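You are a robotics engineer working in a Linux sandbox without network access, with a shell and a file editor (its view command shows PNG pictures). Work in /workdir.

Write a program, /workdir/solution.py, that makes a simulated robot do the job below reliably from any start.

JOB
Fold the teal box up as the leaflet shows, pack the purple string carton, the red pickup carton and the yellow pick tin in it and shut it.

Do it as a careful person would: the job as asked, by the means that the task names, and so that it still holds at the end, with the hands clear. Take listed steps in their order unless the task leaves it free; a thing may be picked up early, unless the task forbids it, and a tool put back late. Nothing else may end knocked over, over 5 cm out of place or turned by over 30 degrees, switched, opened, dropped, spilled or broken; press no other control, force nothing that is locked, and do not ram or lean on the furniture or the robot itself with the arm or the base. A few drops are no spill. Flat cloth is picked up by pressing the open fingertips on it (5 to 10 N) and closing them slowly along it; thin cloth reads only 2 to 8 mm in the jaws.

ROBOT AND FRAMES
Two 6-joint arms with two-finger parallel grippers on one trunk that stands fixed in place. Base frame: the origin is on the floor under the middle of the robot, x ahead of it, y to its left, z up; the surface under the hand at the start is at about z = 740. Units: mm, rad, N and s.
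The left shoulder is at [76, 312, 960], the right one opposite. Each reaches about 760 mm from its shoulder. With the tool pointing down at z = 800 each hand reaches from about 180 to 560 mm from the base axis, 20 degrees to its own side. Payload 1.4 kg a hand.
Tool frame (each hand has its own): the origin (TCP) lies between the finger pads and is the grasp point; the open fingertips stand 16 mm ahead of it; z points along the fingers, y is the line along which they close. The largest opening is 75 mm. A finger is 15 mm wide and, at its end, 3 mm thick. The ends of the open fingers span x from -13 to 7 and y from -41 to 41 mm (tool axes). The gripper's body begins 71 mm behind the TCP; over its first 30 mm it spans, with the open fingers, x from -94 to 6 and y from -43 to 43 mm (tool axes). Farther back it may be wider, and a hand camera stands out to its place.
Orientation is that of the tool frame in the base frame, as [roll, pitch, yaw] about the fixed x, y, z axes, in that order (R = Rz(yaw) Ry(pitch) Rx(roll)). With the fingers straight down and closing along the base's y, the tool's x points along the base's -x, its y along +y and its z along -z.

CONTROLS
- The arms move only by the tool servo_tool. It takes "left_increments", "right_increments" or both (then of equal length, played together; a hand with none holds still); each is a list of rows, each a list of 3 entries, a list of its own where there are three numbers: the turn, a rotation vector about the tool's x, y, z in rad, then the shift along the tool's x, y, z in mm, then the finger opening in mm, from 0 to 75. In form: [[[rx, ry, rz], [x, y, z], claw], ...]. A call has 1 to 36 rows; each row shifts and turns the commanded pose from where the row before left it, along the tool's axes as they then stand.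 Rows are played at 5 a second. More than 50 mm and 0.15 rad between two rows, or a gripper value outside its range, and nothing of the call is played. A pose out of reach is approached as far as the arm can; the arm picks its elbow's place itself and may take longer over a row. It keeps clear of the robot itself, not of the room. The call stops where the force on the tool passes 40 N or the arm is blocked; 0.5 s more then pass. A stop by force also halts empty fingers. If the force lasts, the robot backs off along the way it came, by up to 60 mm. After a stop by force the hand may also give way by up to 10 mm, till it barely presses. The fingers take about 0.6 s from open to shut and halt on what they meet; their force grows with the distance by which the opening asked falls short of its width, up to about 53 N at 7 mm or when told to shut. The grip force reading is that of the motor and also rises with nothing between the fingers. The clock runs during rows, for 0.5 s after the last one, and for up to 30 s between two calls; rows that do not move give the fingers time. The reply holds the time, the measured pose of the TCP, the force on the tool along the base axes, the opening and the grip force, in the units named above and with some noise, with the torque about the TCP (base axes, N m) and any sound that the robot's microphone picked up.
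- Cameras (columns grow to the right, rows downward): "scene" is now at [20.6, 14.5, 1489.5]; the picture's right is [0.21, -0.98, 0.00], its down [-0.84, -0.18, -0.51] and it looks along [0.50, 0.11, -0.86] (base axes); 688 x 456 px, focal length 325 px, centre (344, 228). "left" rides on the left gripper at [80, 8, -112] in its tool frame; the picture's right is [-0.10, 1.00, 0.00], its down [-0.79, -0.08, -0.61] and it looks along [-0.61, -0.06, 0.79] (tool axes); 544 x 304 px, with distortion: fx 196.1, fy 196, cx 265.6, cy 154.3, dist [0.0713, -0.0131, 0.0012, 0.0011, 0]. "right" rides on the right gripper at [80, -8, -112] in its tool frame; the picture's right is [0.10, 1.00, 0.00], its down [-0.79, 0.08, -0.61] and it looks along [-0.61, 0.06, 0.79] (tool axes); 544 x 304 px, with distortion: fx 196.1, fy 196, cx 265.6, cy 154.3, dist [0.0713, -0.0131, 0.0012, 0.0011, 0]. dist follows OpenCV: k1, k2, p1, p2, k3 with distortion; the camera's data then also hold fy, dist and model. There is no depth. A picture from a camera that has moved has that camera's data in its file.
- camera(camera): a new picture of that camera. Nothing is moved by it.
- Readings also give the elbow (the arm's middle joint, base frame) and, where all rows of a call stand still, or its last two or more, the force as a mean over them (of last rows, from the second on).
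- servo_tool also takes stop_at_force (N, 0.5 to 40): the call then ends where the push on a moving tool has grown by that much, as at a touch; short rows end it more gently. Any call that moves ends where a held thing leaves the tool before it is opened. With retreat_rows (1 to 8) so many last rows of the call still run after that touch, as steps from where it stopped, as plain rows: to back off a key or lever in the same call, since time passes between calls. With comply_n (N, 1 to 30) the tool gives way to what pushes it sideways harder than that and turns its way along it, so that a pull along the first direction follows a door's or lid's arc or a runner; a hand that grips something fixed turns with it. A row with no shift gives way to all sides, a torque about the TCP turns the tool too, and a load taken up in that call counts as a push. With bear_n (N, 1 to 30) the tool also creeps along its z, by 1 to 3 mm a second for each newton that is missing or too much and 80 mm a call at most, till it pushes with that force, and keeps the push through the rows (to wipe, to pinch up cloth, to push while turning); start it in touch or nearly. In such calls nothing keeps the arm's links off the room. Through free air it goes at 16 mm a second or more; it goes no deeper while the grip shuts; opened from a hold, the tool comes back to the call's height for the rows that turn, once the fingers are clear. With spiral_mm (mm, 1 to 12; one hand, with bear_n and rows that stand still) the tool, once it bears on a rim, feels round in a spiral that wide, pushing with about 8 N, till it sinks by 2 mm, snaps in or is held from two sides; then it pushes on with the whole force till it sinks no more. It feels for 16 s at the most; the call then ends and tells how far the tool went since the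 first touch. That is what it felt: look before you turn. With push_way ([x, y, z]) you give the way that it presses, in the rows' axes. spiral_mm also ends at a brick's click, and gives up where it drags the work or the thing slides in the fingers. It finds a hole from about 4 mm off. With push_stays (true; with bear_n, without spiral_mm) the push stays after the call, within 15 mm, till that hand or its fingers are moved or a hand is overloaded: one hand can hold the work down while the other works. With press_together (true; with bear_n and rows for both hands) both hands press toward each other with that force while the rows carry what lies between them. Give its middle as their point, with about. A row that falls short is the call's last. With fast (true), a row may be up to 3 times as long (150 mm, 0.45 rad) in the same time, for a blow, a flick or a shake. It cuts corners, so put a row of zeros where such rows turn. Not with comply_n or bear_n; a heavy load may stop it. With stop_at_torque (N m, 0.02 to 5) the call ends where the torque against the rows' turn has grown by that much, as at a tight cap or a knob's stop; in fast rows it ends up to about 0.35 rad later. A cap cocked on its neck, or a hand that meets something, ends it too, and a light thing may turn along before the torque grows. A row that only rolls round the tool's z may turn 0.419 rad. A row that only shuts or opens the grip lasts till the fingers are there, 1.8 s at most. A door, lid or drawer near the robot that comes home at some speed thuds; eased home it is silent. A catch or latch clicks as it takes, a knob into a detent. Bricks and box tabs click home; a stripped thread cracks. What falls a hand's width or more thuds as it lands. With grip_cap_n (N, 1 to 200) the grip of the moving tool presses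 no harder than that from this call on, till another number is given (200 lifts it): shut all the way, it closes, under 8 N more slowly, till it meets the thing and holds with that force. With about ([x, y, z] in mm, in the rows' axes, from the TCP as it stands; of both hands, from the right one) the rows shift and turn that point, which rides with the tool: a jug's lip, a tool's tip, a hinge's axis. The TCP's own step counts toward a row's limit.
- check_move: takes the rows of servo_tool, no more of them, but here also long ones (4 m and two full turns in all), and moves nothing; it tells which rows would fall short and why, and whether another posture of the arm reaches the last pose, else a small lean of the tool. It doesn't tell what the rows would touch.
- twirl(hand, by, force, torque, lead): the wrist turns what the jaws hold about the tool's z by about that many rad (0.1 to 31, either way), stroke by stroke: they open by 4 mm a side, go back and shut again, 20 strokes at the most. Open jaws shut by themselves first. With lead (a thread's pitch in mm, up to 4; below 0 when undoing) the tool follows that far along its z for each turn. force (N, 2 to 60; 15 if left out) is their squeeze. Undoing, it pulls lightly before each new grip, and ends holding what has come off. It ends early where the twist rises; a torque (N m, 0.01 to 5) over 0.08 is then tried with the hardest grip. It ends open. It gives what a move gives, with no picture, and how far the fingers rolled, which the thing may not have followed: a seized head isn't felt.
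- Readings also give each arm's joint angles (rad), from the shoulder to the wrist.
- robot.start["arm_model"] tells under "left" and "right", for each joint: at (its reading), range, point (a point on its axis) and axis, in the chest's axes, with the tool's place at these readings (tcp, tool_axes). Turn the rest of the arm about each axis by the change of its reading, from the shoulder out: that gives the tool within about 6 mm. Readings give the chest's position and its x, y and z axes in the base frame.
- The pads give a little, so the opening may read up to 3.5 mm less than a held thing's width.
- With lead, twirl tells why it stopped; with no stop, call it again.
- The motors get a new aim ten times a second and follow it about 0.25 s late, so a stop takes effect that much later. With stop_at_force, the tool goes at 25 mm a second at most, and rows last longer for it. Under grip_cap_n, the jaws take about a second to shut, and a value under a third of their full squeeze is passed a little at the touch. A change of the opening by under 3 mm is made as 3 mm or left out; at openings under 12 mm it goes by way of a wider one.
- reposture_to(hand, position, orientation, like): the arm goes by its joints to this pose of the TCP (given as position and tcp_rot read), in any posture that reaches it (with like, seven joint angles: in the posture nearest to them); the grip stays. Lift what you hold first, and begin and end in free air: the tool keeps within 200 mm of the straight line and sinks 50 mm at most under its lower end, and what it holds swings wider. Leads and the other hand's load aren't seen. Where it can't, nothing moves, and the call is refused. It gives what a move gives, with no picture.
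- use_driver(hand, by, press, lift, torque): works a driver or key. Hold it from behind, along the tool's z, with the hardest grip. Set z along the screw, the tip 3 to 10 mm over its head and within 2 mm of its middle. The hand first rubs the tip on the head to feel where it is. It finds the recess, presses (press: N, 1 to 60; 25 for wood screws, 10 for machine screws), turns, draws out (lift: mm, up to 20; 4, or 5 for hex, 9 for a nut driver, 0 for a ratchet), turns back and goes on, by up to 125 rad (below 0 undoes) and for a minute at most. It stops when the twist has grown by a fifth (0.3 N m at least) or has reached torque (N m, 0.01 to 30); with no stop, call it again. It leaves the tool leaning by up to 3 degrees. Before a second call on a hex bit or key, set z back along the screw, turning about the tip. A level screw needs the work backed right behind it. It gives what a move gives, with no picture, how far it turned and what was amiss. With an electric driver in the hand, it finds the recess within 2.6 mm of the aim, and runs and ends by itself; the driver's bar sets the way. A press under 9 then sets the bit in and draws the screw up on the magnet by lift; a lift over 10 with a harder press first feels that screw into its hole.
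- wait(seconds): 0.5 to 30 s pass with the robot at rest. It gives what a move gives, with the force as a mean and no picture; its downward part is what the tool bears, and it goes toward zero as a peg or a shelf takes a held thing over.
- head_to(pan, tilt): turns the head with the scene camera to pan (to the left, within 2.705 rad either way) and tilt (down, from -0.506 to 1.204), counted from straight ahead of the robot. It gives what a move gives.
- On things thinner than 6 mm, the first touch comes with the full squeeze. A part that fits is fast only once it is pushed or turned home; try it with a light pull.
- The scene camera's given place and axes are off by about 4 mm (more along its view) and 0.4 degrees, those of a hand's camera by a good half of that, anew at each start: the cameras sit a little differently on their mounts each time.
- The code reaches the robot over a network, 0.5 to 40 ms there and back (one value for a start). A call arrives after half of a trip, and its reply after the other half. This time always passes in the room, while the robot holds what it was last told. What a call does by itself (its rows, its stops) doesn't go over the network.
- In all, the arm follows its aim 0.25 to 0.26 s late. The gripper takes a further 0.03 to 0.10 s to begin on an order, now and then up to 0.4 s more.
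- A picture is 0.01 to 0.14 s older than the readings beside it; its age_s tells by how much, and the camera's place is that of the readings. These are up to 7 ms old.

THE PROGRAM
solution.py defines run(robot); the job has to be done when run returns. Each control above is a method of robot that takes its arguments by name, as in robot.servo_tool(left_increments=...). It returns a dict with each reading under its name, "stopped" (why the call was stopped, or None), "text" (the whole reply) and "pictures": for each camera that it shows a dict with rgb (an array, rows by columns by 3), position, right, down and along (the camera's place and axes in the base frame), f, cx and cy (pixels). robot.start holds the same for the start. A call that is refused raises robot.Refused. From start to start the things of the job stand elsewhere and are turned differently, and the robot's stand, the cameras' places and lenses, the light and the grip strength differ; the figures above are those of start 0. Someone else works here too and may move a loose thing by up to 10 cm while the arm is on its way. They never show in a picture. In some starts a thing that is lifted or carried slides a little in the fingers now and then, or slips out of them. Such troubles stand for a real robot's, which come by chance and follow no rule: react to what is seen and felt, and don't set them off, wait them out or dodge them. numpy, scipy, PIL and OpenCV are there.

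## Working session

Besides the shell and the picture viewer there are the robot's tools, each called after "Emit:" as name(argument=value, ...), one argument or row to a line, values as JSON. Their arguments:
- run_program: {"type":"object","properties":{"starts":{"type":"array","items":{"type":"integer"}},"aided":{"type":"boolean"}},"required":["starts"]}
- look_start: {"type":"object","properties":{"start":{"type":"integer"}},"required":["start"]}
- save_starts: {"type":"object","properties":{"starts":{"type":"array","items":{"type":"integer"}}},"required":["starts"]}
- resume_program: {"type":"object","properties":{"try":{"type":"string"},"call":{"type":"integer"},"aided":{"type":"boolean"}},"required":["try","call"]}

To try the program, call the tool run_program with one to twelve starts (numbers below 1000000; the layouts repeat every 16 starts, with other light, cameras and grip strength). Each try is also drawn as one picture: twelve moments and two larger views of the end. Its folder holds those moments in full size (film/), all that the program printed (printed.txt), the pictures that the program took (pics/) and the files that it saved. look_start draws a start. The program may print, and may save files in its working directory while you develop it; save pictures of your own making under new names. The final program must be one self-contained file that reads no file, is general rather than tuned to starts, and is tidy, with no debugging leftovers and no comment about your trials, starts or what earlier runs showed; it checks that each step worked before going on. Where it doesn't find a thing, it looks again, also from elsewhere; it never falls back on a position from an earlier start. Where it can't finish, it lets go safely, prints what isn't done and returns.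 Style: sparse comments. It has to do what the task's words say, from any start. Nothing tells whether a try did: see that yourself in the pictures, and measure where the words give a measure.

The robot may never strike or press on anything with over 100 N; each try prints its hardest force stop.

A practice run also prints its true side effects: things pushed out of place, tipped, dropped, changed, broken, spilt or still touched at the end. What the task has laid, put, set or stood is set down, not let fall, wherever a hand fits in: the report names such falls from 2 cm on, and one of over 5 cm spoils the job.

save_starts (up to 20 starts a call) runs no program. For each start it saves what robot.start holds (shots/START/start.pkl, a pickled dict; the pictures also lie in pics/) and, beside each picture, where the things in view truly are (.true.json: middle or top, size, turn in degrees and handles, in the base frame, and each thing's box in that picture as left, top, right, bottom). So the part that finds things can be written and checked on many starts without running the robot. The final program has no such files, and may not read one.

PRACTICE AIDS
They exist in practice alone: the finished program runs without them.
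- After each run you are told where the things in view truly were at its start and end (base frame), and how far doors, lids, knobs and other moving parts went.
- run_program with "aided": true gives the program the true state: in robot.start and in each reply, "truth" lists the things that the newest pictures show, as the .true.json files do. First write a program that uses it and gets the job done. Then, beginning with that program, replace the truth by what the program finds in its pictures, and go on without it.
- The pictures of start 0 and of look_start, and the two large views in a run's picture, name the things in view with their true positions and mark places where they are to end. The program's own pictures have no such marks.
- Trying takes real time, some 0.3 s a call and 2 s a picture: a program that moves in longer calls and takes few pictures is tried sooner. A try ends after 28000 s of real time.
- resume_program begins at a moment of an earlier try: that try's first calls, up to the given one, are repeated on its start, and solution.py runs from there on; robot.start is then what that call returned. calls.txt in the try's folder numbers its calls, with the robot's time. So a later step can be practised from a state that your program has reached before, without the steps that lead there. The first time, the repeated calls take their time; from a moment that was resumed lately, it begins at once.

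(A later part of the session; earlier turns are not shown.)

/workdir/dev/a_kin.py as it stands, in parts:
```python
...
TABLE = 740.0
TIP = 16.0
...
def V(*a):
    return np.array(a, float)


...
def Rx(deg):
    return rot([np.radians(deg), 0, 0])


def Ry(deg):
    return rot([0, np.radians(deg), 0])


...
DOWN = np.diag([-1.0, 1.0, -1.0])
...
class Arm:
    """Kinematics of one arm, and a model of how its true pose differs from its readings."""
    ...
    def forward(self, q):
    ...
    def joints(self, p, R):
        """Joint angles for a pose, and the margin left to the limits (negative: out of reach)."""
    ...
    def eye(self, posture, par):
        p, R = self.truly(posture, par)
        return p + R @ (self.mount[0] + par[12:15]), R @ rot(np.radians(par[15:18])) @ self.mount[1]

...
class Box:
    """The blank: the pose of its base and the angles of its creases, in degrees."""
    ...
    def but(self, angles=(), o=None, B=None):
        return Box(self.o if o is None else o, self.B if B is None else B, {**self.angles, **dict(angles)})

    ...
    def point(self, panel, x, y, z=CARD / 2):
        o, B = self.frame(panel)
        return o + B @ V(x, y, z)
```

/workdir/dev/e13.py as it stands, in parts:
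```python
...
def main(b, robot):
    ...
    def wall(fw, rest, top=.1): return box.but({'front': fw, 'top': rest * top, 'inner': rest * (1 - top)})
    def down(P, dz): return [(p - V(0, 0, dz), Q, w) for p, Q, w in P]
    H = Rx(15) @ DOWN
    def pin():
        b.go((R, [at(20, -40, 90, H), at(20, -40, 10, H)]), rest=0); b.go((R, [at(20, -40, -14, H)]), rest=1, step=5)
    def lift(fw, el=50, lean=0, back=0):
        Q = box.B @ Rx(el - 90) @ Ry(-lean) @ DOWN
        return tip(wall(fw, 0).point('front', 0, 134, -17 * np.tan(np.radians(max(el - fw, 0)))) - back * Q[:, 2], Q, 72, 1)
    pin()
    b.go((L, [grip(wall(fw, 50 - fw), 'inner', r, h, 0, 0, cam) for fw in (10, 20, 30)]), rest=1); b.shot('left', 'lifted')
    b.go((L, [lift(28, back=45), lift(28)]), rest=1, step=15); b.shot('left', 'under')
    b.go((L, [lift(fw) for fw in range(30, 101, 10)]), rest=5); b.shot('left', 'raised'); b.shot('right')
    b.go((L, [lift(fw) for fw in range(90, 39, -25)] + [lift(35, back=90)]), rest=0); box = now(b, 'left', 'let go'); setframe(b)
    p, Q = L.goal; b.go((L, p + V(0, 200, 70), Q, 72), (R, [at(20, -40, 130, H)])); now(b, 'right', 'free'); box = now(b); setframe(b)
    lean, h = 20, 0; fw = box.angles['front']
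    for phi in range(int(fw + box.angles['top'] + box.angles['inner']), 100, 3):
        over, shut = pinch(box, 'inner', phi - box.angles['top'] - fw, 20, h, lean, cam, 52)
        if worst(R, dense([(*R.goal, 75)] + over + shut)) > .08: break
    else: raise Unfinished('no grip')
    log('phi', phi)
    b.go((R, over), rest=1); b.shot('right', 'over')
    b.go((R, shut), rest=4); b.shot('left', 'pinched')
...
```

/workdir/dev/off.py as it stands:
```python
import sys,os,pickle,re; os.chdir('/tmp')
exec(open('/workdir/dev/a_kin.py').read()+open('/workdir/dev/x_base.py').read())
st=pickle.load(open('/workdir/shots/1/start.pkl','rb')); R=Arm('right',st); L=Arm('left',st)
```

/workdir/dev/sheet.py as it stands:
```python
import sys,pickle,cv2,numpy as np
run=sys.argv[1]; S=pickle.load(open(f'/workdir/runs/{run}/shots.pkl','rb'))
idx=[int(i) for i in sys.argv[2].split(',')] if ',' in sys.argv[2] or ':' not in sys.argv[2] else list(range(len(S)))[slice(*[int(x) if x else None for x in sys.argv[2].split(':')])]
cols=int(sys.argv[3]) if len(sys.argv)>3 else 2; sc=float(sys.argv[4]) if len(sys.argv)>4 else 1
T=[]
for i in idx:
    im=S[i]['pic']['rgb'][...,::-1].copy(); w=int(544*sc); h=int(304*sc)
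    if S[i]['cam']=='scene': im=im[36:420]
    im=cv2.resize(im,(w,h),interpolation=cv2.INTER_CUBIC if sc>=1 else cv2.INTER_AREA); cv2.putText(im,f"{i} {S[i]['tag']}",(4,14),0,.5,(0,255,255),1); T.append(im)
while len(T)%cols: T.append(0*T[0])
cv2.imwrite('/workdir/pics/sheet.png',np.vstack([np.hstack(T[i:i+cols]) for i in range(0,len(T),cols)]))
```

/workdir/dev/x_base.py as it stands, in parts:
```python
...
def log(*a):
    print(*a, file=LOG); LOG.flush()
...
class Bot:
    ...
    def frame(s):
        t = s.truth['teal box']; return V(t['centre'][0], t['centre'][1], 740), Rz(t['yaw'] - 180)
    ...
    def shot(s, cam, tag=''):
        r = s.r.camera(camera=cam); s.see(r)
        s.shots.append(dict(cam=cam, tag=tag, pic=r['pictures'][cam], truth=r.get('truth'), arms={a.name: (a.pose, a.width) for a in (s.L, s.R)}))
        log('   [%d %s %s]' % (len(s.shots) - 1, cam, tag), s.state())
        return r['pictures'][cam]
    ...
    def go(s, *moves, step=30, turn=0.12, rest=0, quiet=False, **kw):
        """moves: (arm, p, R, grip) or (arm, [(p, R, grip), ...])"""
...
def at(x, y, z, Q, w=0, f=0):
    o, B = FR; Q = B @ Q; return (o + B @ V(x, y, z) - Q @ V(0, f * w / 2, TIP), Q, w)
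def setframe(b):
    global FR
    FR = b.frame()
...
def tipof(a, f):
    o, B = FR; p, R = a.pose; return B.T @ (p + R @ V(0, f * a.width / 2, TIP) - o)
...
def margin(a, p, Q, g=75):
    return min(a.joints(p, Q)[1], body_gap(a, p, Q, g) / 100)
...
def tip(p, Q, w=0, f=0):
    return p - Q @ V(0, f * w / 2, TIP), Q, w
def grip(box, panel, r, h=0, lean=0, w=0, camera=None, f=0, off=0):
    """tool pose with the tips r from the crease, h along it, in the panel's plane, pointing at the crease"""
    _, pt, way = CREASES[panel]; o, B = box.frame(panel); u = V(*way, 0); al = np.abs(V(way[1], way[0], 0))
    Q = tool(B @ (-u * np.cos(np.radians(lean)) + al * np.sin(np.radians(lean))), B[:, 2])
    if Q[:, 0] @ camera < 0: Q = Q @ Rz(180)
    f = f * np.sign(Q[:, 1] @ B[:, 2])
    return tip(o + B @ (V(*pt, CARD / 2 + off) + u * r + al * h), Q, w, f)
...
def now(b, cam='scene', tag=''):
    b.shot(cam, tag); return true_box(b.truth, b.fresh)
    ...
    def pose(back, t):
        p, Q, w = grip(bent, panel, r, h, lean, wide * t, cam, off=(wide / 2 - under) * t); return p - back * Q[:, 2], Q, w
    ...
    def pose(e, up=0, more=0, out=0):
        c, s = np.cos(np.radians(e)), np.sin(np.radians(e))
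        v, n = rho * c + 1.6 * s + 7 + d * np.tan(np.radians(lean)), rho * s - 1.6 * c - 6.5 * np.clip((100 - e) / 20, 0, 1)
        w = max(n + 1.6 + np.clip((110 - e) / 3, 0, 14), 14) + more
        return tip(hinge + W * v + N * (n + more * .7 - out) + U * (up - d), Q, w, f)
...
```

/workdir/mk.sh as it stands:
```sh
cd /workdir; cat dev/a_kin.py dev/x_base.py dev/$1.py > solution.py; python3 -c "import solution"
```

View /workdir/pics/sheet.png

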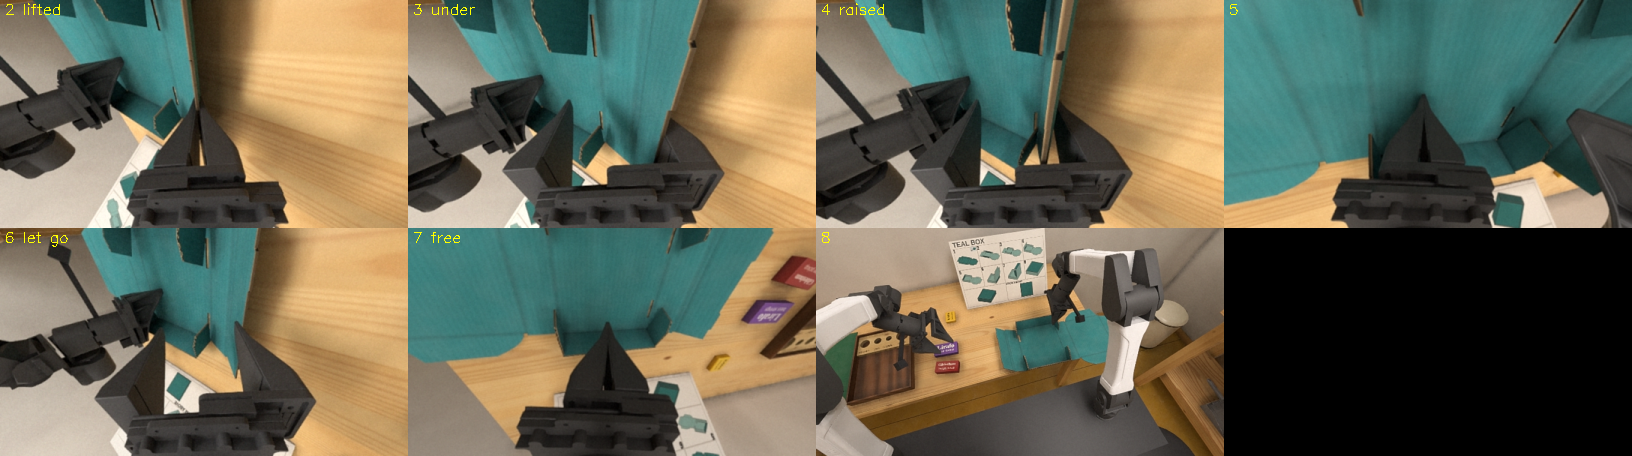

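```bash
cd /workdir; cat >> dev/x_base.py <<'E'
def spot(pose, w, f):
    return pose[0] + pose[1] @ V(0, f * w / 2, TIP)
def follow(b, a, chunks, f=0, gain=.8, most=35, off=None, **kw):
    """chunks of (pose, lead); after each the finger's lag is added to the lead"""
    off = V(0, 0, 0) if off is None else off
    for C in chunks:
        old, off = off, off + 0
        b.go((a, [(p + d + off, Q, w) for (p, Q, w), d in C]), rest=1, quiet=True, **kw)
        (p, Q, w), d = C[-1]; e = spot((p, Q), w, f) - spot(a.pose, a.width, f); off = off + gain * e
        off *= min(1, most / (np.linalg.norm(off) + 1e-9))
        log('   follow %.0f' % b.last['clock'], 'at', FR[1].T @ (spot(a.pose, a.width, f) - FR[0]), 'e', FR[1].T @ e, 'off', FR[1].T @ off, 'F', FR[1].T @ a.force, 'w', a.width)
    return off
E
python3 - <<'E'
s=open('/workdir/dev/e13.py').read()
s=s.replace("""    b.go((L, [grip(wall(fw, 50 - fw), 'inner', r, h, 0, 0, cam) for fw in (10, 20, 30)]), rest=1); b.shot('left', 'lifted')
    b.go((L, [lift(28, back=45), lift(28)]), rest=1, step=15); b.shot('left', 'under')
    b.go((L, [lift(fw) for fw in range(30, 101, 10)]), rest=5); b.shot('left', 'raised'); b.shot('right')
""","""    def lead(fw, k=20): return wall(fw, 0).frame('front')[1][:, 2] * k
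    def led(P, d): return P[0] + d, P[1], P[2]
    b.go((L, [led(grip(wall(fw, 55 - fw), 'inner', r, h, 0, 0, cam), lead(fw, 10)) for fw in (15, 25, 35)]), rest=1); b.shot('left', 'lifted')
    b.go((L, [led(lift(30, back=50), lead(40, 15)), led(lift(30), lead(40, 15))]), rest=1, step=15); b.shot('left', 'under')
    follow(b, L, [[(lift(fw), lead(fw)) for fw in C] for C in ((40, 50), (60, 70), (80, 85), (87,))], 1); b.shot('left', 'raised'); b.shot('right')
""").replace("p + V(0, 200, 70)","p + V(-30, 290, 70)").replace("0, 134, -17","0, 137, -14")
open('/workdir/dev/e13.py','w').write(s)
E
sh mk.sh e13
```

```text
(no output)
```

Emit:
resume_program(
  try="028_start1",
  call=139,
  aided=true,
)

```text
start 1: the program ran to its end; ended at 266 s after 31 calls; force stops 0; side effects: none; picture: runs/036_start1/film.png
truly, at the start (base frame, mm): teal box middle [424.0, -125.0, 741.0], turned -177.0 degrees; purple string carton middle [483.0, 184.0, 750.0], turned -95.0 degrees; teal box inside top [424.0, -127.0, 743.0], turned -177.0 degrees; red pickup carton middle [396.0, 186.0, 753.0], turned -102.0 degrees; yellow pick tin middle [656.0, 148.0, 749.0], turned -2.0 degrees; teal box right side middle [296.0, -132.0, 741.0], turned to -0.0 degrees (shut 90.0, open 0.0); teal box right front ear middle [290.0, -14.0, 741.0], turned to -0.0 degrees (shut 90.0, open 0.0); teal box right back ear middle [302.0, -249.0, 741.0], turned to 0.0 degrees (shut 90.0, open 0.0); teal box front wall middle [418.0, -7.0, 741.0], turned to -0.0 degrees (shut 90.0, open 0.0); teal box wall top middle [416.0, 23.0, 741.0], turned to -0.0 degrees (shut 90.0, open 0.0); teal box inner wall middle [415.0, 52.0, 741.0], turned to -0.0 degrees (shut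 90.0, open 0.0); teal box back wall middle [430.0, -243.0, 741.0], turned to -0.0 degrees (shut 90.0, open 0.0); caddy middle [500.0, 440.0, 756.0], turned -90.0 degrees; teal box right lid wing middle [318.0, -366.0, 741.0], turned to 0.0 degrees (shut 90.0, open 0.0); teal box left side middle [552.0, -118.0, 741.0], turned to 0.0 degrees (shut 90.0, open 0.0); teal box left front ear middle [546.0, -1.0, 741.0], turned to -0.0 degrees (shut 90.0, open 0.0)
truly, at the end (base frame, mm): teal box middle [392.0, -220.0, 742.0], turned 177.0 degrees; purple string carton middle [483.0, 184.0, 750.0], turned -95.0 degrees; teal box inside top [392.0, -222.0, 743.0], turned 177.0 degrees; red pickup carton middle [396.0, 186.0, 753.0], turned -102.0 degrees; yellow pick tin middle [656.0, 148.0, 749.0], turned -2.0 degrees; teal box inner wall middle [400.0, -83.0, 798.0], turned to 70.5 degrees (shut 90.0, open 0.0); teal box wall top middle [400.0, -80.0, 770.0], turned to 1.2 degrees (shut 90.0, open 0.0); teal box right front ear middle [316.0, -125.0, 776.0], turned to 86.1 degrees (shut 90.0, open 0.0); teal box front wall middle [399.0, -106.0, 755.0], turned to 30.6 degrees (shut 90.0, open 0.0); teal box left front ear middle [479.0, -132.0, 775.0], turned to 81.2 degrees (shut 90.0, open 0.0); teal box right side middle [283.0, -214.0, 767.0], turned to 71.5 degrees (shut 90.0, open 0.0); teal box left side middle [501.0, -226.0, 767.0], turned to 73.4 degrees (shut 90.0, open 0.0); teal box right back ear middle [305.0, -305.0, 776.0], turned to 86.5 degrees (shut 90.0, open 0.0); teal box left back ear middle [468.0, -316.0, 775.0], turned to 82.7 degrees (shut 90.0, open 0.0); teal box back wall middle [386.0, -338.0, 742.0], turned to -0.0 degrees (shut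 90.0, open 0.0); caddy middle [500.0, 440.0, 756.0], turned -90.0 degrees
truly, parts that move: teal box right side turns from 90 (shut) to 0 (open) degrees: -0 at the start, -0 to 71.7 on the way, 71.5 at the end; teal box right front ear turns from 90 (shut) to 0 (open) degrees: -0 at the start, -0 to 91.6 on the way, 86.1 at the end; teal box right back ear turns from 90 (shut) to 0 (open) degrees: 0 at the start, 0 to 86.7 on the way, 86.5 at the end; teal box front wall turns from 90 (shut) to 0 (open) degrees: -0 at the start, -0 to 90.9 on the way, 30.6 at the end; teal box wall top turns from 90 (shut) to 0 (open) degrees: -0 at the start, -1.4 to 9.6 on the way, 1.2 at the end; teal box inner wall turns from 90 (shut) to 0 (open) degrees: -0 at the start, -0 to 129.4 on the way, 70.5 at the end; teal box back wall turns from 90 (shut) to 0 (open) degrees: -0 at the start, -0 to 0.7 on the way, -0 at the end; teal box right lid wing turns from 90 (shut) to 0 (open) degrees: 0 at the start, 0 to 0 on the way, 0 at the end
```

```bash
cd /workdir; r=$(ls runs | tail -1); tail -n +6 runs/$r/log.txt; python3 dev/sheet.py $r 2: 4 .75
```

```text
240 right tip [ 22.2 -40.    4. ] err [ 2.3  0.1 18. ] rot [-0.2 -0.1 -0.2] F [-3.4 -0.9 10.5] w 0.0  
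242 left tip [ 23.2 162.   52.6] err [ 10.8  12.  -12.1] rot [ 2.9 -3.2  0.3] F [-4.7  5.9 -2. ] w 2.2  
   [2 left lifted] bw=0.7 fw=23.5 iw=26.3 lbe=82.9 lfe=81.1 llw=1.3? ls=74.9 rbe=86.7 rfe=86.2 rs=71.5 wt=7.2 box [391.0, -218.0, 743.0] 177.0 tilt 1
244 left tip [ -4.6 113.4  38.9] err [  4.1  20.8 -14.5] rot [4.3 1.  1.8] F [-1.9  5.5 -0.2] w 72.2  
   [3 left under] fw=19.3 iw=25.3 lbe=82.8 lfe=81.0 llw=1.3? ls=74.9 rbe=86.6 rfe=86.2 rs=71.4 wt=6.1 box [390.0, -220.0, 741.0] 177.0 tilt 0
   follow 245 at [  2.3 138.1  30.4] e [ -2.3 -16.1   5.1] off [ -1.9 -12.9   4.1] F [-2.1  6.2 -0.5] w 72.5
   follow 246 at [ 1.1 99.  45.2] e [-1.1  9.5 -1.4] off [-2.7 -5.3  2.9] F [1.7 2.9 0.9] w 72.5
   follow 247 at [ 0.8 92.8 45.4] e [-0.8  4.2  1.4] off [-3.4 -1.9  4. ] F [-2.4  6.5  1.8] w 72.5
   follow 248 at [ 0.9 92.8 45.6] e [-0.9  2.7  1.3] off [-4.1  0.3  5.1] F [-0.5  4.   1.2] w 72.2
   [4 left raised] fw=90.9 iw=18.5 lbe=82.8 lfe=91.8 llw=1.3? ls=73.5 rbe=86.6 rfe=91.6 rs=71.3 wt=-1.4 box [390.0, -220.0, 741.0] 177.0 tilt 0
   [5 right ] fw=90.9 iw=18.5 lbe=82.8 lfe=91.8 llw=1.3? ls=73.5 rbe=86.6 rfe=91.6 rs=71.3 wt=-1.4 box [390.0, -220.0, 741.0] 177.0 tilt 0
250 left tip [ -8.9 156.2 111.7] err [ 0.5 -2.7 -3.6] rot [0.  0.3 0.4] F [ 5.8 -3.  -1.3] w 72.2  
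   [6 left let go] fw=45.5 iw=18.5 lbe=82.8 lfe=81.2 llw=1.3? ls=73.5 rbe=86.6 rfe=86.4 rs=71.3 wt=-1.2 box [390.0, -220.0, 741.0] 177.0 tilt 0
252 left tip [-57.2 445.9 184.8] err [-2.6 -1.  -0.7] rot [-0.1  0.2 -0. ] F [ 1.1 -1.9 -3. ] w 72.2  
252 right tip [ 20.2 -39.9 126.9] err [ 0.1  0.  -3.1] rot [0.3 0.  0.3] F [-1.1 -0.2 -2.4] w 0.0  
   [7 right free] fw=45.5 iw=18.5 lbe=82.8 lfe=81.2 llw=1.3? ls=73.5 rbe=86.6 rfe=86.4 rs=71.3 wt=-1.2 box [390.0, -220.0, 741.0] 177.0 tilt 0
   [8 scene ] fw=45.5 iw=18.5 lbe=82.8 lfe=81.2 llw=1.3? ls=73.5 rbe=86.6 rfe=86.4 rs=71.3 wt=-1.2 box [390.0, -220.0, 741.0] 177.0 tilt 0
phi 62
255 right tip [ -1.3 141.2  65.1] err [-1.3  2.7  0.9] rot [ 0.2 -0.2  0. ] F [-4.  -4.7  2.4] w 34.1  
   [9 right over] fw=45.5 iw=18.5 lbe=82.8 lfe=81.2 llw=1.3? ls=73.5 rbe=86.6 rfe=86.4 rs=71.3 wt=-1.2 box [390.0, -220.0, 741.0] 177.0 tilt 0
257 right tip [  0.3 143.3  63.1] err [0.3 0.3 1.2] rot [ 0.1 -0.2 -0.3] F [-1.6 -2.4  0.2] w 1.9  
   [10 left pinched] fw=45.5 iw=17.6 lbe=82.8 lfe=81.1 llw=1.3? ls=73.5 rbe=86.5 rfe=86.3 rs=71.3 wt=-1.0 box [391.0, -220.0, 742.0] 177.0 tilt 0
263 right tip [  0.1 135.   27.6] err [ 1.2  3.6 11.4] rot [ 1.5  0.8 -0.1] F [-1.9 -1.   8.1] w 2.2  
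   [11 left prebent] fw=17.6 iw=129.4 lbe=82.7 lfe=82.0 llw=1.3? ls=73.4 rbe=86.5 rfe=86.1 rs=71.7 wt=9.6 box [393.0, -219.0, 741.0] 177.0 tilt 0
   [12 right ] fw=17.6 iw=129.4 lbe=82.7 lfe=82.0 llw=1.3? ls=73.4 rbe=86.5 rfe=86.1 rs=71.7 wt=9.6 box [393.0, -219.0, 741.0] 177.0 tilt 0
266 right tip [-22.7 112.1 101.2] err [ 0.7  2.9 -0.3] rot [-0.  -0.  -0.2] F [ 0.9  0.8 -3.6] w 45.3  
   [13 left free] fw=30.6 iw=70.5 lbe=82.7 lfe=81.2 llw=1.3? ls=73.4 rbe=86.5 rfe=86.1 rs=71.5 wt=1.2 box [392.0, -220.0, 742.0] 177.0 tilt 0
   [14 right ] fw=30.6 iw=70.5 lbe=82.7 lfe=81.2 llw=1.3? ls=73.4 rbe=86.5 rfe=86.1 rs=71.5 wt=1.2 box [392.0, -220.0, 742.0] 177.0 tilt 0
   [15 scene ] fw=30.6 iw=70.5 lbe=82.7 lfe=81.2 llw=1.3? ls=73.4 rbe=86.5 rfe=86.1 rs=71.5 wt=1.2 box [392.0, -220.0, 742.0] 177.0 tilt 0
```

View /workdir/pics/sheet.png

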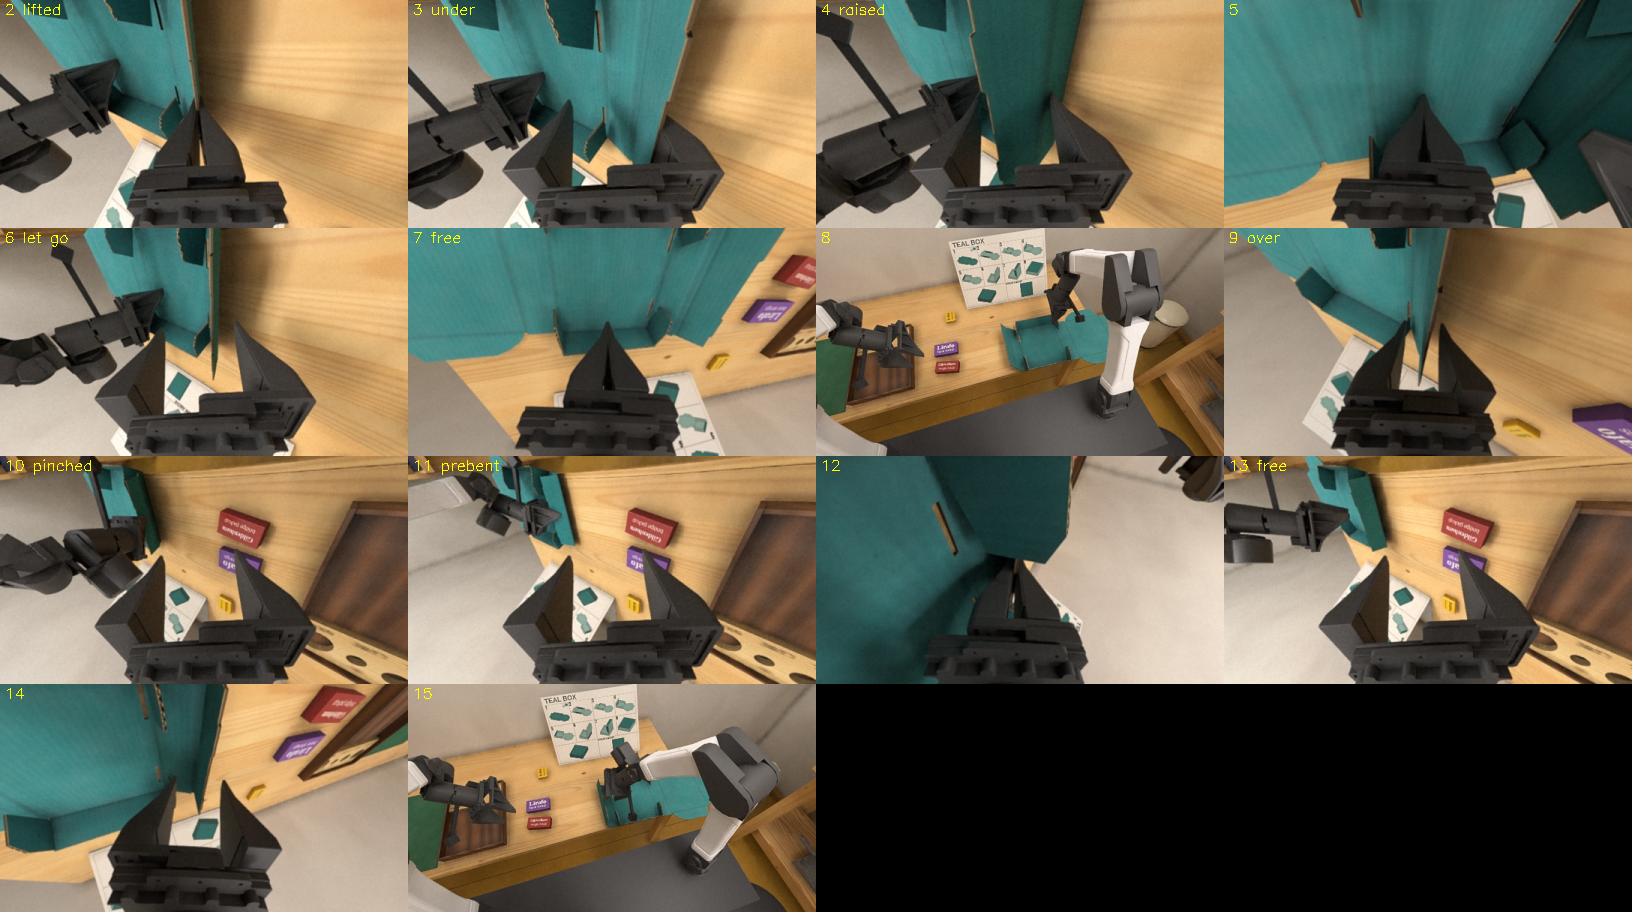

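```bash
cd /workdir; tail -5 runs/036_start1/calls.txt | cut -c1-150; cat > dev/e14.py <<'E'
RESUME = '036_start1'
def main(b, robot):
    setframe(b); L, R = b.L, b.R
    box = now(b); setframe(b)
    def wall(fw, rest):
        top = np.interp(rest, (70, 140, 180), (2, 15, 90)); return box.but({'front': fw, 'top': top, 'inner': rest - top})
    H = Rx(15) @ DOWN
    def pin():
        b.go((R, [at(20, -40, 110, H), at(20, -40, 10, H)]), rest=0); b.go((R, [at(20, -40, -14, H)]), rest=1, step=5)
    def hand(el, lean): return box.B @ Rx(el - 90) @ Ry(-lean) @ DOWN
    def lift(fw, el=45, lean=0, back=0):
        Q = hand(el, lean)
        return tip(wall(fw, 0).point('front', 0, 137, -14 * np.tan(np.radians(max(el - fw, 0)))) - back * Q[:, 2], Q, 72, 1)
    def lead(fw, k=20): return wall(fw, 0).frame('front')[1][:, 2] * k
    def fold(a, el, lean, d=34):
        Q = hand(el, lean); T = wall(89, a).point('inner', 0, 151.4 + d, 0); y = (box.B.T @ (T - box.o))[1]
        return tip(T, Q, max(94 - y, 8) / np.sin(np.radians(el)), -1)
    def push(a, k): return wall(89, a).frame('inner')[1][:, 2] * k
    pin()
    b.go((L, [lift(24, back=110), lift(24, back=40)]), rest=1); b.go((L, [lift(24)]), rest=1, step=12); b.shot('left', 'under')
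    off = follow(b, L, [[(lift(fw), lead(fw, 14)) for fw in C] for C in ((35, 45, 55), (65, 75), (82, 85))], 1, gain=.5); b.shot('left', 'raised'); b.shot('right')
    steps = [(60, 45, 5, 0), (75, 48, 10, 2), (90, 55, 15, 5), (105, 62, 20, 8), (120, 70, 25, 12), (135, 76, 25, 12), (150, 80, 25, 12), (165, 84, 25, 12)]
    log([round(margin(L, *fold(*s[:3])), 2) for s in steps])
    for C in (steps[:2], steps[2:4], steps[4:6], steps[6:7], steps[7:]):
        b.go((L, [(fold(*s[:3])[0] + V(0, -1, 0) * np.interp(s[0], (60, 150), (16, 0)) + V(0, 0, -s[3]), *fold(*s[:3])[1:]) for s in C]), rest=2, step=12)
        log('     fingers', tipof(L, -1), tipof(L, 1)); b.shot('left', 'a%d' % C[-1][0]); b.shot('right')
    p, Q, w = fold(180, 84, 25)
    b.go((L, [(p + V(0, 0, -12), Q, 0)]), rest=4, step=5, grip_cap_n=30); b.shot('left', 'shut'); b.shot('right'); log([l for l in b.last['text'].split('\n') if 'ound' in l or 'click' in l])
    b.go((L, [(p, Q, 42), (p - 60 * Q[:, 2], Q, 42)]), rest=2, grip_cap_n=200); b.shot('left', 'open'); b.shot('right'); b.shot('scene')
E
sh mk.sh e14
```

```text
166 262.9 s camera
167 265.8 s servo_tool
168 265.8 s camera
169 265.8 s camera
170 265.8 s camera
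```

Emit:
resume_program(
  try="036_start1",
  call=167,
  aided=true,
)

```text
start 1: the program ran to its end; ended at 289 s after 33 calls; force stops 0; side effects: order box is still touched; order box front is still touched; order box roll is still touched; order box inner is still touched; picture: runs/037_start1/film.png
truly, at the start (base frame, mm): teal box middle [424.0, -125.0, 741.0], turned -177.0 degrees; purple string carton middle [483.0, 184.0, 750.0], turned -95.0 degrees; teal box inside top [424.0, -127.0, 743.0], turned -177.0 degrees; red pickup carton middle [396.0, 186.0, 753.0], turned -102.0 degrees; yellow pick tin middle [656.0, 148.0, 749.0], turned -2.0 degrees; teal box right side middle [296.0, -132.0, 741.0], turned to -0.0 degrees (shut 90.0, open 0.0); teal box right front ear middle [290.0, -14.0, 741.0], turned to -0.0 degrees (shut 90.0, open 0.0); teal box right back ear middle [302.0, -249.0, 741.0], turned to 0.0 degrees (shut 90.0, open 0.0); teal box front wall middle [418.0, -7.0, 741.0], turned to -0.0 degrees (shut 90.0, open 0.0); teal box wall top middle [416.0, 23.0, 741.0], turned to -0.0 degrees (shut 90.0, open 0.0); teal box inner wall middle [415.0, 52.0, 741.0], turned to -0.0 degrees (shut 90.0, open 0.0); teal box back wall middle [430.0, -243.0, 741.0], turned to -0.0 degrees (shut 90.0, open 0.0); caddy middle [500.0, 440.0, 756.0], turned -90.0 degrees; teal box right lid wing middle [318.0, -366.0, 741.0], turned to 0.0 degrees (shut 90.0, open 0.0); teal box left side middle [552.0, -118.0, 741.0], turned to 0.0 degrees (shut 90.0, open 0.0); teal box left front ear middle [546.0, -1.0, 741.0], turned to -0.0 degrees (shut 90.0, open 0.0)
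truly, at the end (base frame, mm): teal box middle [381.0, -214.0, 755.0], turned -177.0 degrees; purple string carton middle [483.0, 184.0, 750.0], turned -95.0 degrees; teal box inside top [381.0, -216.0, 757.0], turned -177.0 degrees; yellow pick tin middle [656.0, 148.0, 749.0], turned -2.0 degrees; teal box inner wall middle [377.0, -134.0, 826.0], turned to 108.4 degrees (shut 90.0, open 0.0); teal box front wall middle [376.0, -116.0, 795.0], turned to 66.3 degrees (shut 90.0, open 0.0); teal box wall top middle [376.0, -109.0, 824.0], turned to -1.8 degrees (shut 90.0, open 0.0); teal box left front ear middle [458.0, -138.0, 799.0], turned to 110.9 degrees (shut 90.0, open 0.0); teal box left back ear middle [464.0, -306.0, 773.0], turned to 82.6 degrees (shut 90.0, open 0.0); teal box back wall middle [386.0, -331.0, 741.0], turned to 8.8 degrees (shut 90.0, open 0.0); teal box right front ear middle [296.0, -147.0, 799.0], turned to 113.1 degrees (shut 90.0, open 0.0); teal box left side middle [489.0, -213.0, 781.0], turned to 77.0 degrees (shut 90.0, open 0.0); teal box right back ear middle [306.0, -311.0, 774.0], turned to 86.3 degrees (shut 90.0, open 0.0); teal box right side middle [273.0, -223.0, 781.0], turned to 76.3 degrees (shut 90.0, open 0.0); teal box lid middle [392.0, -444.0, 741.0], turned to -0.1 degrees (shut 90.0, open 0.0); teal box left lid wing middle [509.0, -442.0, 742.0], turned to 1.2 degrees (shut 90.0, open 0.0)
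truly, parts that move: teal box right side turns from 90 (shut) to 0 (open) degrees: -0 at the start, -0 to 80.6 on the way, 76.3 at the end; teal box right front ear turns from 90 (shut) to 0 (open) degrees: -0 at the start, -0 to 129.6 on the way, 113.1 at the end; teal box right back ear turns from 90 (shut) to 0 (open) degrees: 0 at the start, 0 to 86.7 on the way, 86.3 at the end; teal box front wall turns from 90 (shut) to 0 (open) degrees: -0 at the start, -0 to 90.9 on the way, 66.3 at the end; teal box wall top turns from 90 (shut) to 0 (open) degrees: -0 at the start, -4.5 to 9.6 on the way, -1.8 at the end; teal box inner wall turns from 90 (shut) to 0 (open) degrees: -0 at the start, -0 to 129.4 on the way, 108.4 at the end; teal box back wall turns from 90 (shut) to 0 (open) degrees: -0 at the start, -0 to 8.8 on the way, 8.8 at the end; teal box right lid wing turns from 90 (shut) to 0 (open) degrees: 0 at the start, 0 to 0 on the way, 0 at the end
```

```bash
cd /workdir; r=$(ls runs | tail -1); grep -v ' right \]' runs/$r/log.txt; python3 dev/sheet.py $r 1: 4 .75
```

```text
   [0 scene ] fw=30.6 iw=70.5 lbe=82.7 lfe=81.2 llw=1.3? ls=73.4 rbe=86.5 rfe=86.1 rs=71.5 wt=1.2 box [392.0, -220.0, 742.0] 177.0 tilt 0
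268 right tip [ 23.4 -38.7  14.5] err [3.4 1.3 4.5] rot [ 0.3 -0.4 -0.1] F [-0.4 -0.5  0.8] w 0.0  
270 right tip [ 22.7 -38.3   4. ] err [ 2.8  1.6 18. ] rot [ 0.5 -0.3 -0.1] F [-0.2 -1.9  9.3] w 0.0  
273 left tip [ -1.1 138.3  69.7] err [-1.  -0.4  2.2] rot [ 0.   0.2 -0. ] F [-3.7  3.1  1.2] w 72.2  
275 left tip [  0.7 111.1  40.3] err [0.8 0.6 1. ] rot [ 0.2  0.2 -0.1] F [-1.4  0.9  1.1] w 72.2  
   [1 left under] fw=30.6 iw=70.5 lbe=82.7 lfe=81.1 llw=1.3? ls=73.4 rbe=86.5 rfe=86.1 rs=71.5 wt=1.2 box [393.0, -220.0, 741.0] 177.0 tilt 0
   follow 276 at [  0.8 114.3  39.6] e [-0.8  4.6 -1.6] off [-0.4  2.3 -0.8] F [-2.3  3.4 -0.4] w 72.2
   follow 277 at [  0.5 103.9  44.7] e [-0.5  0.9  0.4] off [-0.6  2.7 -0.6] F [-1.6  4.3  1.1] w 72.2
   follow 278 at [ 0.5 96.2 46.2] e [-0.5  0.8  0.6] off [-0.9  3.1 -0.3] F [-2.5  5.1  1. ] w 72.2
   [2 left raised] fw=82.3 iw=70.4 lbe=82.7 lfe=86.9 llw=1.3? ls=72.4 rbe=86.5 rfe=86.7 rs=71.4 wt=0.7 box [393.0, -220.0, 741.0] 177.0 tilt 0
[np.float64(0.93), np.float64(1.03), np.float64(0.97), np.float64(0.88), np.float64(0.79), np.float64(0.69), np.float64(0.58), np.float64(0.47)]
280 left tip [ 0.6 85.5 38.5] err [  1.7  20.8 -16.9] rot [4.1 2.1 1.2] F [3.2 2.9 0.7] w 49.9  
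     fingers [ 2.5 65.9 53.9] [  0.6 105.2  23.2]
   [4 left a75] fw=48.7 iw=107.2 lbe=82.6 lfe=81.6 llw=1.3? ls=72.3 rbe=86.3 rfe=86.3 rs=71.4 wt=-2.0 box [392.0, -224.0, 741.0] 178.0 tilt 0
282 left tip [ 6.9 82.1 36.5] err [ 5.9 10.  -1.1] rot [0.9 0.8 0.2] F [2.3 2.2 1.5] w 49.3  
     fingers [ 6.  56.3 47.8] [  5.4 100.1  25.2]
   [6 left a105] fw=60.1 iw=108.6 lbe=82.6 lfe=98.9 llw=1.3? ls=72.5 rbe=86.3 rfe=100.0 rs=71.8 wt=-4.1 box [392.0, -224.0, 741.0] 178.0 tilt 0
284 left tip [ 7.5 76.9 33.6] err [ 6.2 -3.3 10.5] rot [-2.4  0.2  0.7] F [-1.7  3.4  1.3] w 49.3  
     fingers [ 6.7 49.3 40.6] [ 6.  96.6 26.7]
   [8 left a135] fw=71.9 iw=108.5 lbe=82.6 lfe=117.7 llw=1.3? ls=76.4 rbe=86.3 rfe=119.0 rs=76.0 wt=-4.5 box [391.0, -223.0, 741.0] 179.0 tilt 0
285 left tip [10.  74.6 32.8] err [ 6.3 -9.1 15.2] rot [-3.8  0.1  0.7] F [ 1.6 -2.   1.4] w 49.3  
     fingers [ 6.9 47.9 38.6] [ 6.2 95.8 26.9]
   [10 left a150] fw=74.5 iw=108.6 lbe=82.6 lfe=122.3 llw=1.3? ls=78.1 rbe=86.3 rfe=123.7 rs=77.8 wt=-4.5 box [391.0, -223.0, 741.0] 179.0 tilt 0
286 left tip [ 9.8 73.1 31.5] err [  6.  -13.3  19.3] rot [-4.6  0.1  0.6] F [-0.5  3.5  4.4] w 49.3  
     fingers [ 6.8 46.1 36. ] [ 6.1 94.6 27. ]
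   [12 left a165] fw=77.6 iw=108.6 lbe=82.6 lfe=128.0 llw=1.3? ls=80.6 rbe=86.3 rfe=129.5 rs=80.4 wt=-4.5 box [391.0, -223.0, 741.0] 179.0 tilt 0
288 left tip [10.2 73.4 31.2] err [  6.  -16.9  23.6] rot [-4.5 -0.3  0.7] F [ 2.4 -2.7  5.7] w 49.6  
   [14 left shut] fw=77.5 iw=108.0 lbe=82.6 lfe=128.0 llw=1.3? ls=80.8 rbe=86.3 rfe=129.6 rs=80.6 wt=-3.7 box [391.0, -223.0, 741.0] 179.0 tilt 0
[]
289 left tip [-5.9 85.  60.5] err [ 14.8 -12.7 -13.1] rot [-4.8 -0.4  4.6] F [ 4.2 -3.5 -6.2] w 49.3  
   [16 left open] bw=8.8 fw=66.3 iw=108.4 lbe=82.6 lfe=110.9 llw=1.3? ls=77.0 rbe=86.3 rfe=113.1 rs=76.3 wt=-1.8 box [381.0, -214.0, 755.0] -177.0 tilt 9
   [18 scene ] bw=8.8 fw=66.3 iw=108.4 lbe=82.6 lfe=110.9 llw=1.2 ls=77.0 rbe=86.3 rfe=113.1 rs=76.3 wt=-1.8 box [381.0, -214.0, 755.0] -177.0 tilt 9
```

View /workdir/pics/sheet.png

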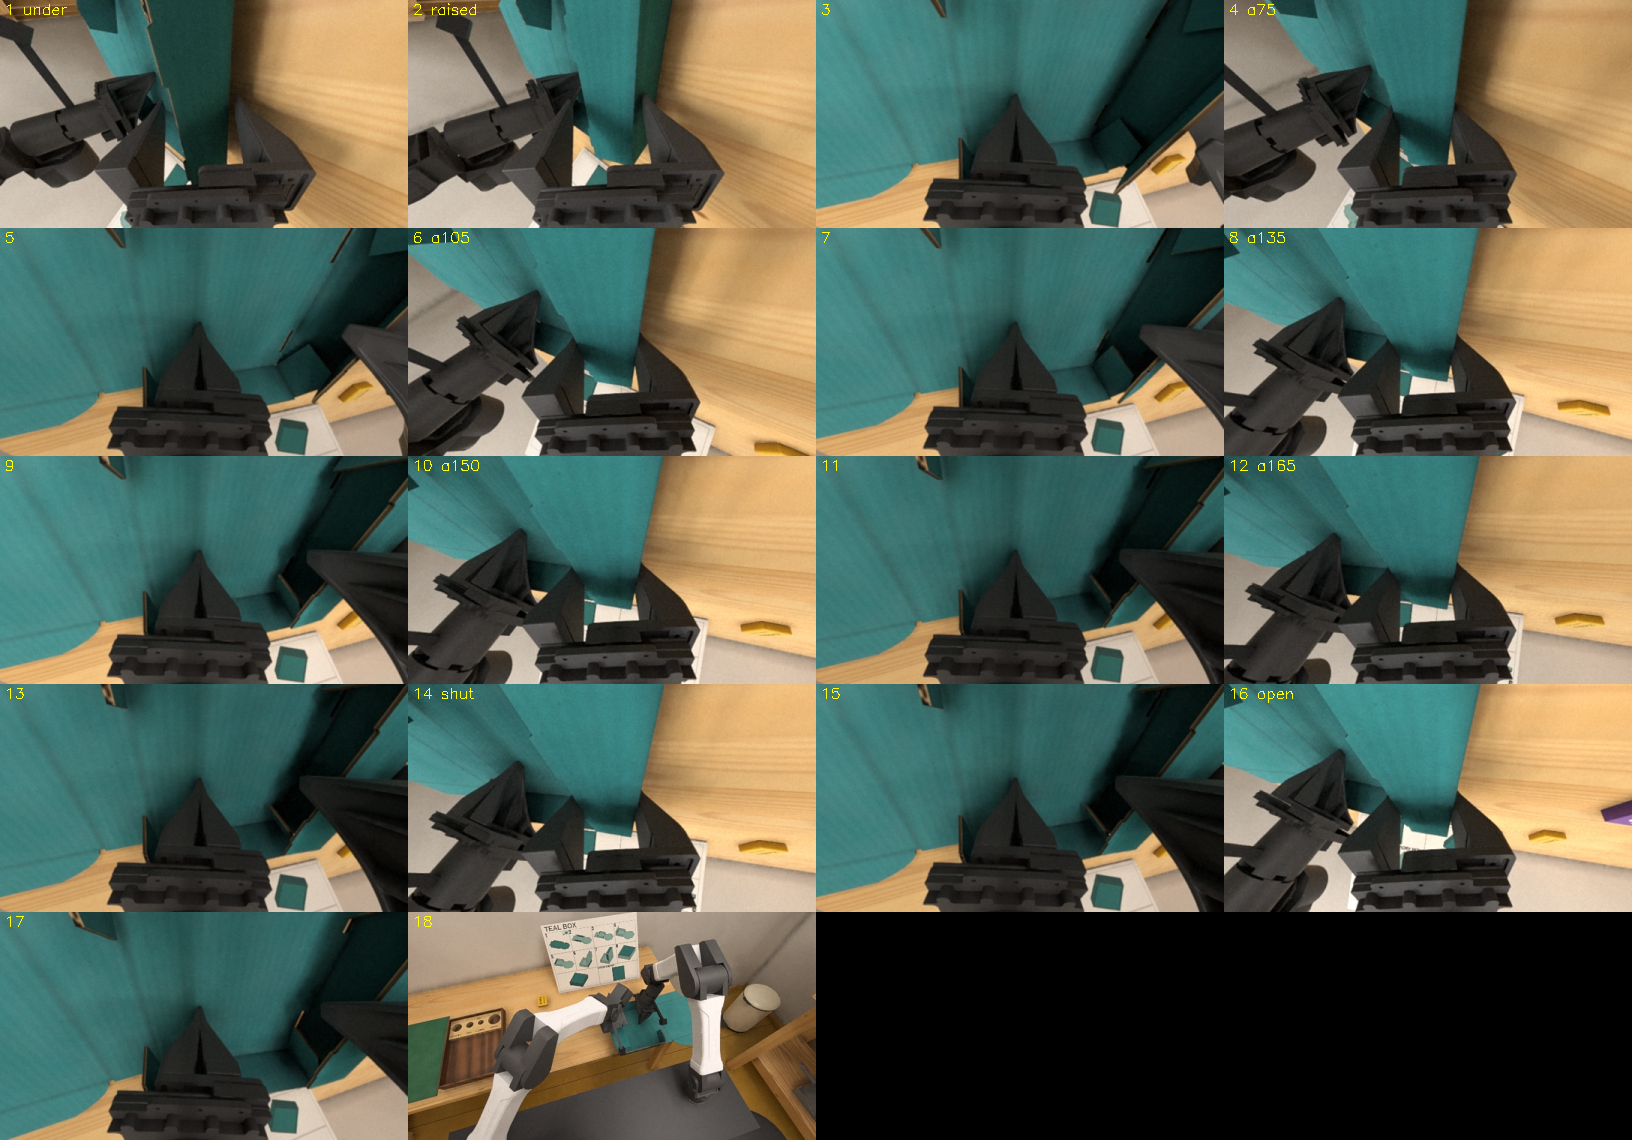

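```bash
cd /workdir
sed -n '/^RESUME/,$p' runs/022_start1/solution.py; cut -c1-200 runs/022_start1/log.txt; grep -n servo runs/025_start1/calls.txt | tail -4
```

```text
RESUME = '021_start1'
def main(b, robot):
    setframe(b); L, R = b.L, b.R; cam = V(0, -1, 0)
    def pose(a, w=0, dz=0, r=20):
        p, Q, w = grip(m.but({'far': a}), 'far', r, -20, 15, w, cam); return p + V(0, 0, dz), Q, w
    m = now(b, 'right')
    b.go((R, [pose(85, 60)]), rest=3, quiet=True); m = now(b, 'right', 'free')
    for top, wait in ((121, 0), (121, 30), (135, 0), (150, 0), (60, 0)):
        a0 = max(m.angles['far'], 80)
        b.go((R, [pose(a0, 50)]), quiet=True); b.go((R, [pose(a0, 0)]), rest=3, quiet=True)
        b.go((R, [pose(a, 0, -6) for a in np.linspace(a0, max(top, 78), 8)]), rest=2); now(b, 'right', 'at %d' % top)
        if wait: robot.wait(seconds=wait)
        a0 = max(top - 45, 80)
        b.go((R, [pose(a) for a in np.linspace(max(top, 78), a0, 6)] + [pose(a0, 60)]), rest=3, quiet=True); m = now(b, 'right', 'released')
        if top == 135: robot.wait(seconds=30); robot.wait(seconds=30); m = now(b, 'right', 'later')
   [0 right ] fw=2.1 iw=33.6 lbe=1.1 lfe=-2.2 ls=83.4 rbe=1.1? wt=12.1 box [380.0, -144.0, 742.0] 179.0 tilt 0
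   [1 right free] fw=2.0 iw=33.7 lbe=1.1 lfe=-1.0 ls=63.8 rbe=1.1? wt=12.1 box [379.0, -144.0, 742.0] 179.0 tilt 0
134 right tip [ 93.1 -18.9  18.9] err [1.8 1.2 6.2] rot [-0.1 -0.2 -0.4] F [-1.8  0.9  6.7] w 1.9  
   [2 right at 121] fw=3.5 iw=33.2 lbe=1.1 lfe=-4.9 ls=121.3 rbe=1.1? wt=11.5 box [380.0, -144.0, 741.0] 179.0 tilt 0
   [3 right released] fw=2.0 iw=33.9 lbe=1.1 lfe=-1.2 ls=66.8 rbe=1.1? wt=11.8 box [380.0, -144.0, 742.0] 179.0 tilt 0
144 right tip [ 92.8 -18.8  18.7] err [1.6 1.3 6. ] rot [ 0.  -0.1 -0.3] F [-1.7  0.3  5. ] w 1.9  
   [4 right at 121] fw=3.4 iw=33.4 lbe=1.1 lfe=-4.7 ls=121.1 rbe=1.1? wt=11.4 box [381.0, -144.0, 741.0] 179.0 tilt 0
   [5 right released] fw=2.0 iw=34.0 lbe=1.0 lfe=-1.4 ls=71.9 rbe=1.1? wt=11.6 box [381.0, -144.0, 742.0] 179.0 tilt 0
185 right tip [ 89.4 -18.   14.2] err [1.9 2.  4.5] rot [-0.  -0.5 -0.2] F [2.  0.4 0.3] w 1.9  
   [6 right at 135] fw=3.3 iw=33.5 lbe=-1.3 lfe=-4.5 ls=135.7 rbe=1.1? wt=11.1 box [382.0, -144.0, 741.0] 179.0 tilt 0
   [7 right released] fw=2.0 iw=34.1 lbe=-1.4 lfe=-1.8 ls=76.5 rbe=1.1? wt=11.6 box [381.0, -144.0, 742.0] 179.0 tilt 0
   [8 right later] fw=2.0 iw=34.2 lbe=-1.3 lfe=-1.7 ls=76.3 rbe=1.1? wt=11.7 box [381.0, -143.0, 742.0] 179.0 tilt 0
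257 right tip [ 88.  -17.7  12.2] err [3.7 2.3 6.5] rot [ 0.9 -0.3 -0.4] F [-0.7  0.6  7.5] w 3.4  
   [9 right at 150] fw=2.1 iw=34.5 lbe=-17.3 lfe=-17.6 ls=146.0 rbe=1.1? wt=11.3 box [384.0, -144.0, 742.0] 179.0 tilt 0
   [10 right released] fw=2.9 iw=34.1 lbe=-6.8 lfe=-6.9 ls=81.5 rbe=1.1? wt=10.7 box [382.0, -144.0, 742.0] 179.0 tilt 0
266 right tip [106.7 -19.   22.9] err [1.1 1.1 7.8] rot [-0.1 -0.3 -0.2] F [-4.1 -0.7  3.4] w 1.9  
   [11 right at 60] fw=3.0 iw=34.0 lbe=-6.8 lfe=-6.9 ls=78.2 rbe=1.1? wt=10.7 box [382.0, -144.0, 741.0] 179.0 tilt 0
   [12 right released] fw=3.2 iw=33.9 lbe=-6.8 lfe=-6.9 ls=79.4 rbe=1.1? wt=10.6 box [382.0, -144.0, 741.0] 179.0 tilt 0
89:89 154.3 s servo_tool
91:91 157.3 s servo_tool
93:93 160.4 s servo_tool
95:95 164.5 s servo_tool
```

```bash
cd /workdir; cat > /tmp/t.py <<'E'
exec(open('/workdir/dev/off.py').read())
for xc in (360,385,405,425,445):
  for y in (-150,-190,-230):
    out=[]
    for lean in (0,15,25,35):
      for cam in (V(0,-1,0),):
        best=0
        for a in range(100,165,2):
            m=Box(V(xc,y,TABLE),np.eye(3)).but({'near':a})
            if margin(R,*grip(m,'near',20,-20,lean,0,cam))>.05: best=a
            else: break
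        out.append(best)
    print(xc,y,out)
E
python3 /tmp/t.py
```

```text
360 -150 [140, 144, 146, 150]
360 -190 [142, 144, 146, 148]
360 -230 [144, 144, 144, 146]
385 -150 [136, 140, 142, 144]
385 -190 [138, 140, 142, 142]
385 -230 [140, 140, 140, 140]
405 -150 [132, 136, 140, 142]
405 -190 [134, 136, 138, 140]
405 -230 [136, 136, 138, 138]
425 -150 [130, 134, 136, 138]
425 -190 [132, 134, 134, 136]
425 -230 [132, 134, 134, 134]
445 -150 [126, 130, 132, 134]
445 -190 [128, 130, 132, 132]
445 -230 [130, 130, 130, 130]
```

```bash
cd /workdir; cat > /tmp/t.py <<'E'
exec(open('/workdir/dev/off.py').read())
import glob
D=[]
for f in sorted(glob.glob('/workdir/runs/0[23]*/states.pkl')):
    for k,s in pickle.load(open(f,'rb')).items():
        for d in pickle.loads(s)[:2]:
            a=Arm.__new__(Arm); a.__dict__=d
            q=a.joints(*a.read)[0]; dq=a.joints(*a.aim)[0]-q
            p,_,P,A=a.forward(q); J=np.cross(A,p-P)/1000
            D.append(np.r_[dq,-J@a.force,np.linalg.norm(a.force),np.linalg.norm(a.read[0]-a.aim[0])])
D=np.unique(np.round(np.array(D),5),axis=0); print(len(D))
m=D[:,13]>10
np.set_printoptions(precision=2)
for i in range(6):
    x,y=D[m,i],D[m,6+i]; print(i,'K',(x@y)/(x@x),(y@y)/(x@y),'corr',np.corrcoef(x,y)[0,1],'free sd deg',np.degrees(D[D[:,13]<5,i].std()),np.degrees(D[D[:,13]<5,i].mean()),'max',np.degrees(abs(x).max()))
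E
python3 /tmp/t.py
```

```text
430
0 K 69.7219563271424 92.43209701396677 corr 0.867366193740528 free sd deg 0.19953426685092288 -0.1441677854634241 max 1.6678801416258264
1 K 68.17378454974039 76.42592922744399 corr 0.8740750587820254 free sd deg 0.36491705980822065 0.026424958564039924 max 2.8607782710882006
2 K 43.01046047532002 142.88500791187926 corr 0.5787023947153247 free sd deg 0.43388584386224016 -0.05894212659529368 max 2.295841885089209
3 K 13.084219809702223 43.66635435810101 corr 0.48015403780076465 free sd deg 0.4206833068536304 0.21880460406711147 max 5.163495649718979
4 K 8.656851043677287 20.225517092490247 corr 0.5123671622738063 free sd deg 0.2522780085828428 -0.061233957775816965 max 4.73320434557573
5 K 3.8374945833546668 15.100635134576878 corr 0.4610491750074064 free sd deg 0.6702348771543464 -0.306637583534603 max 4.517772214606541
```

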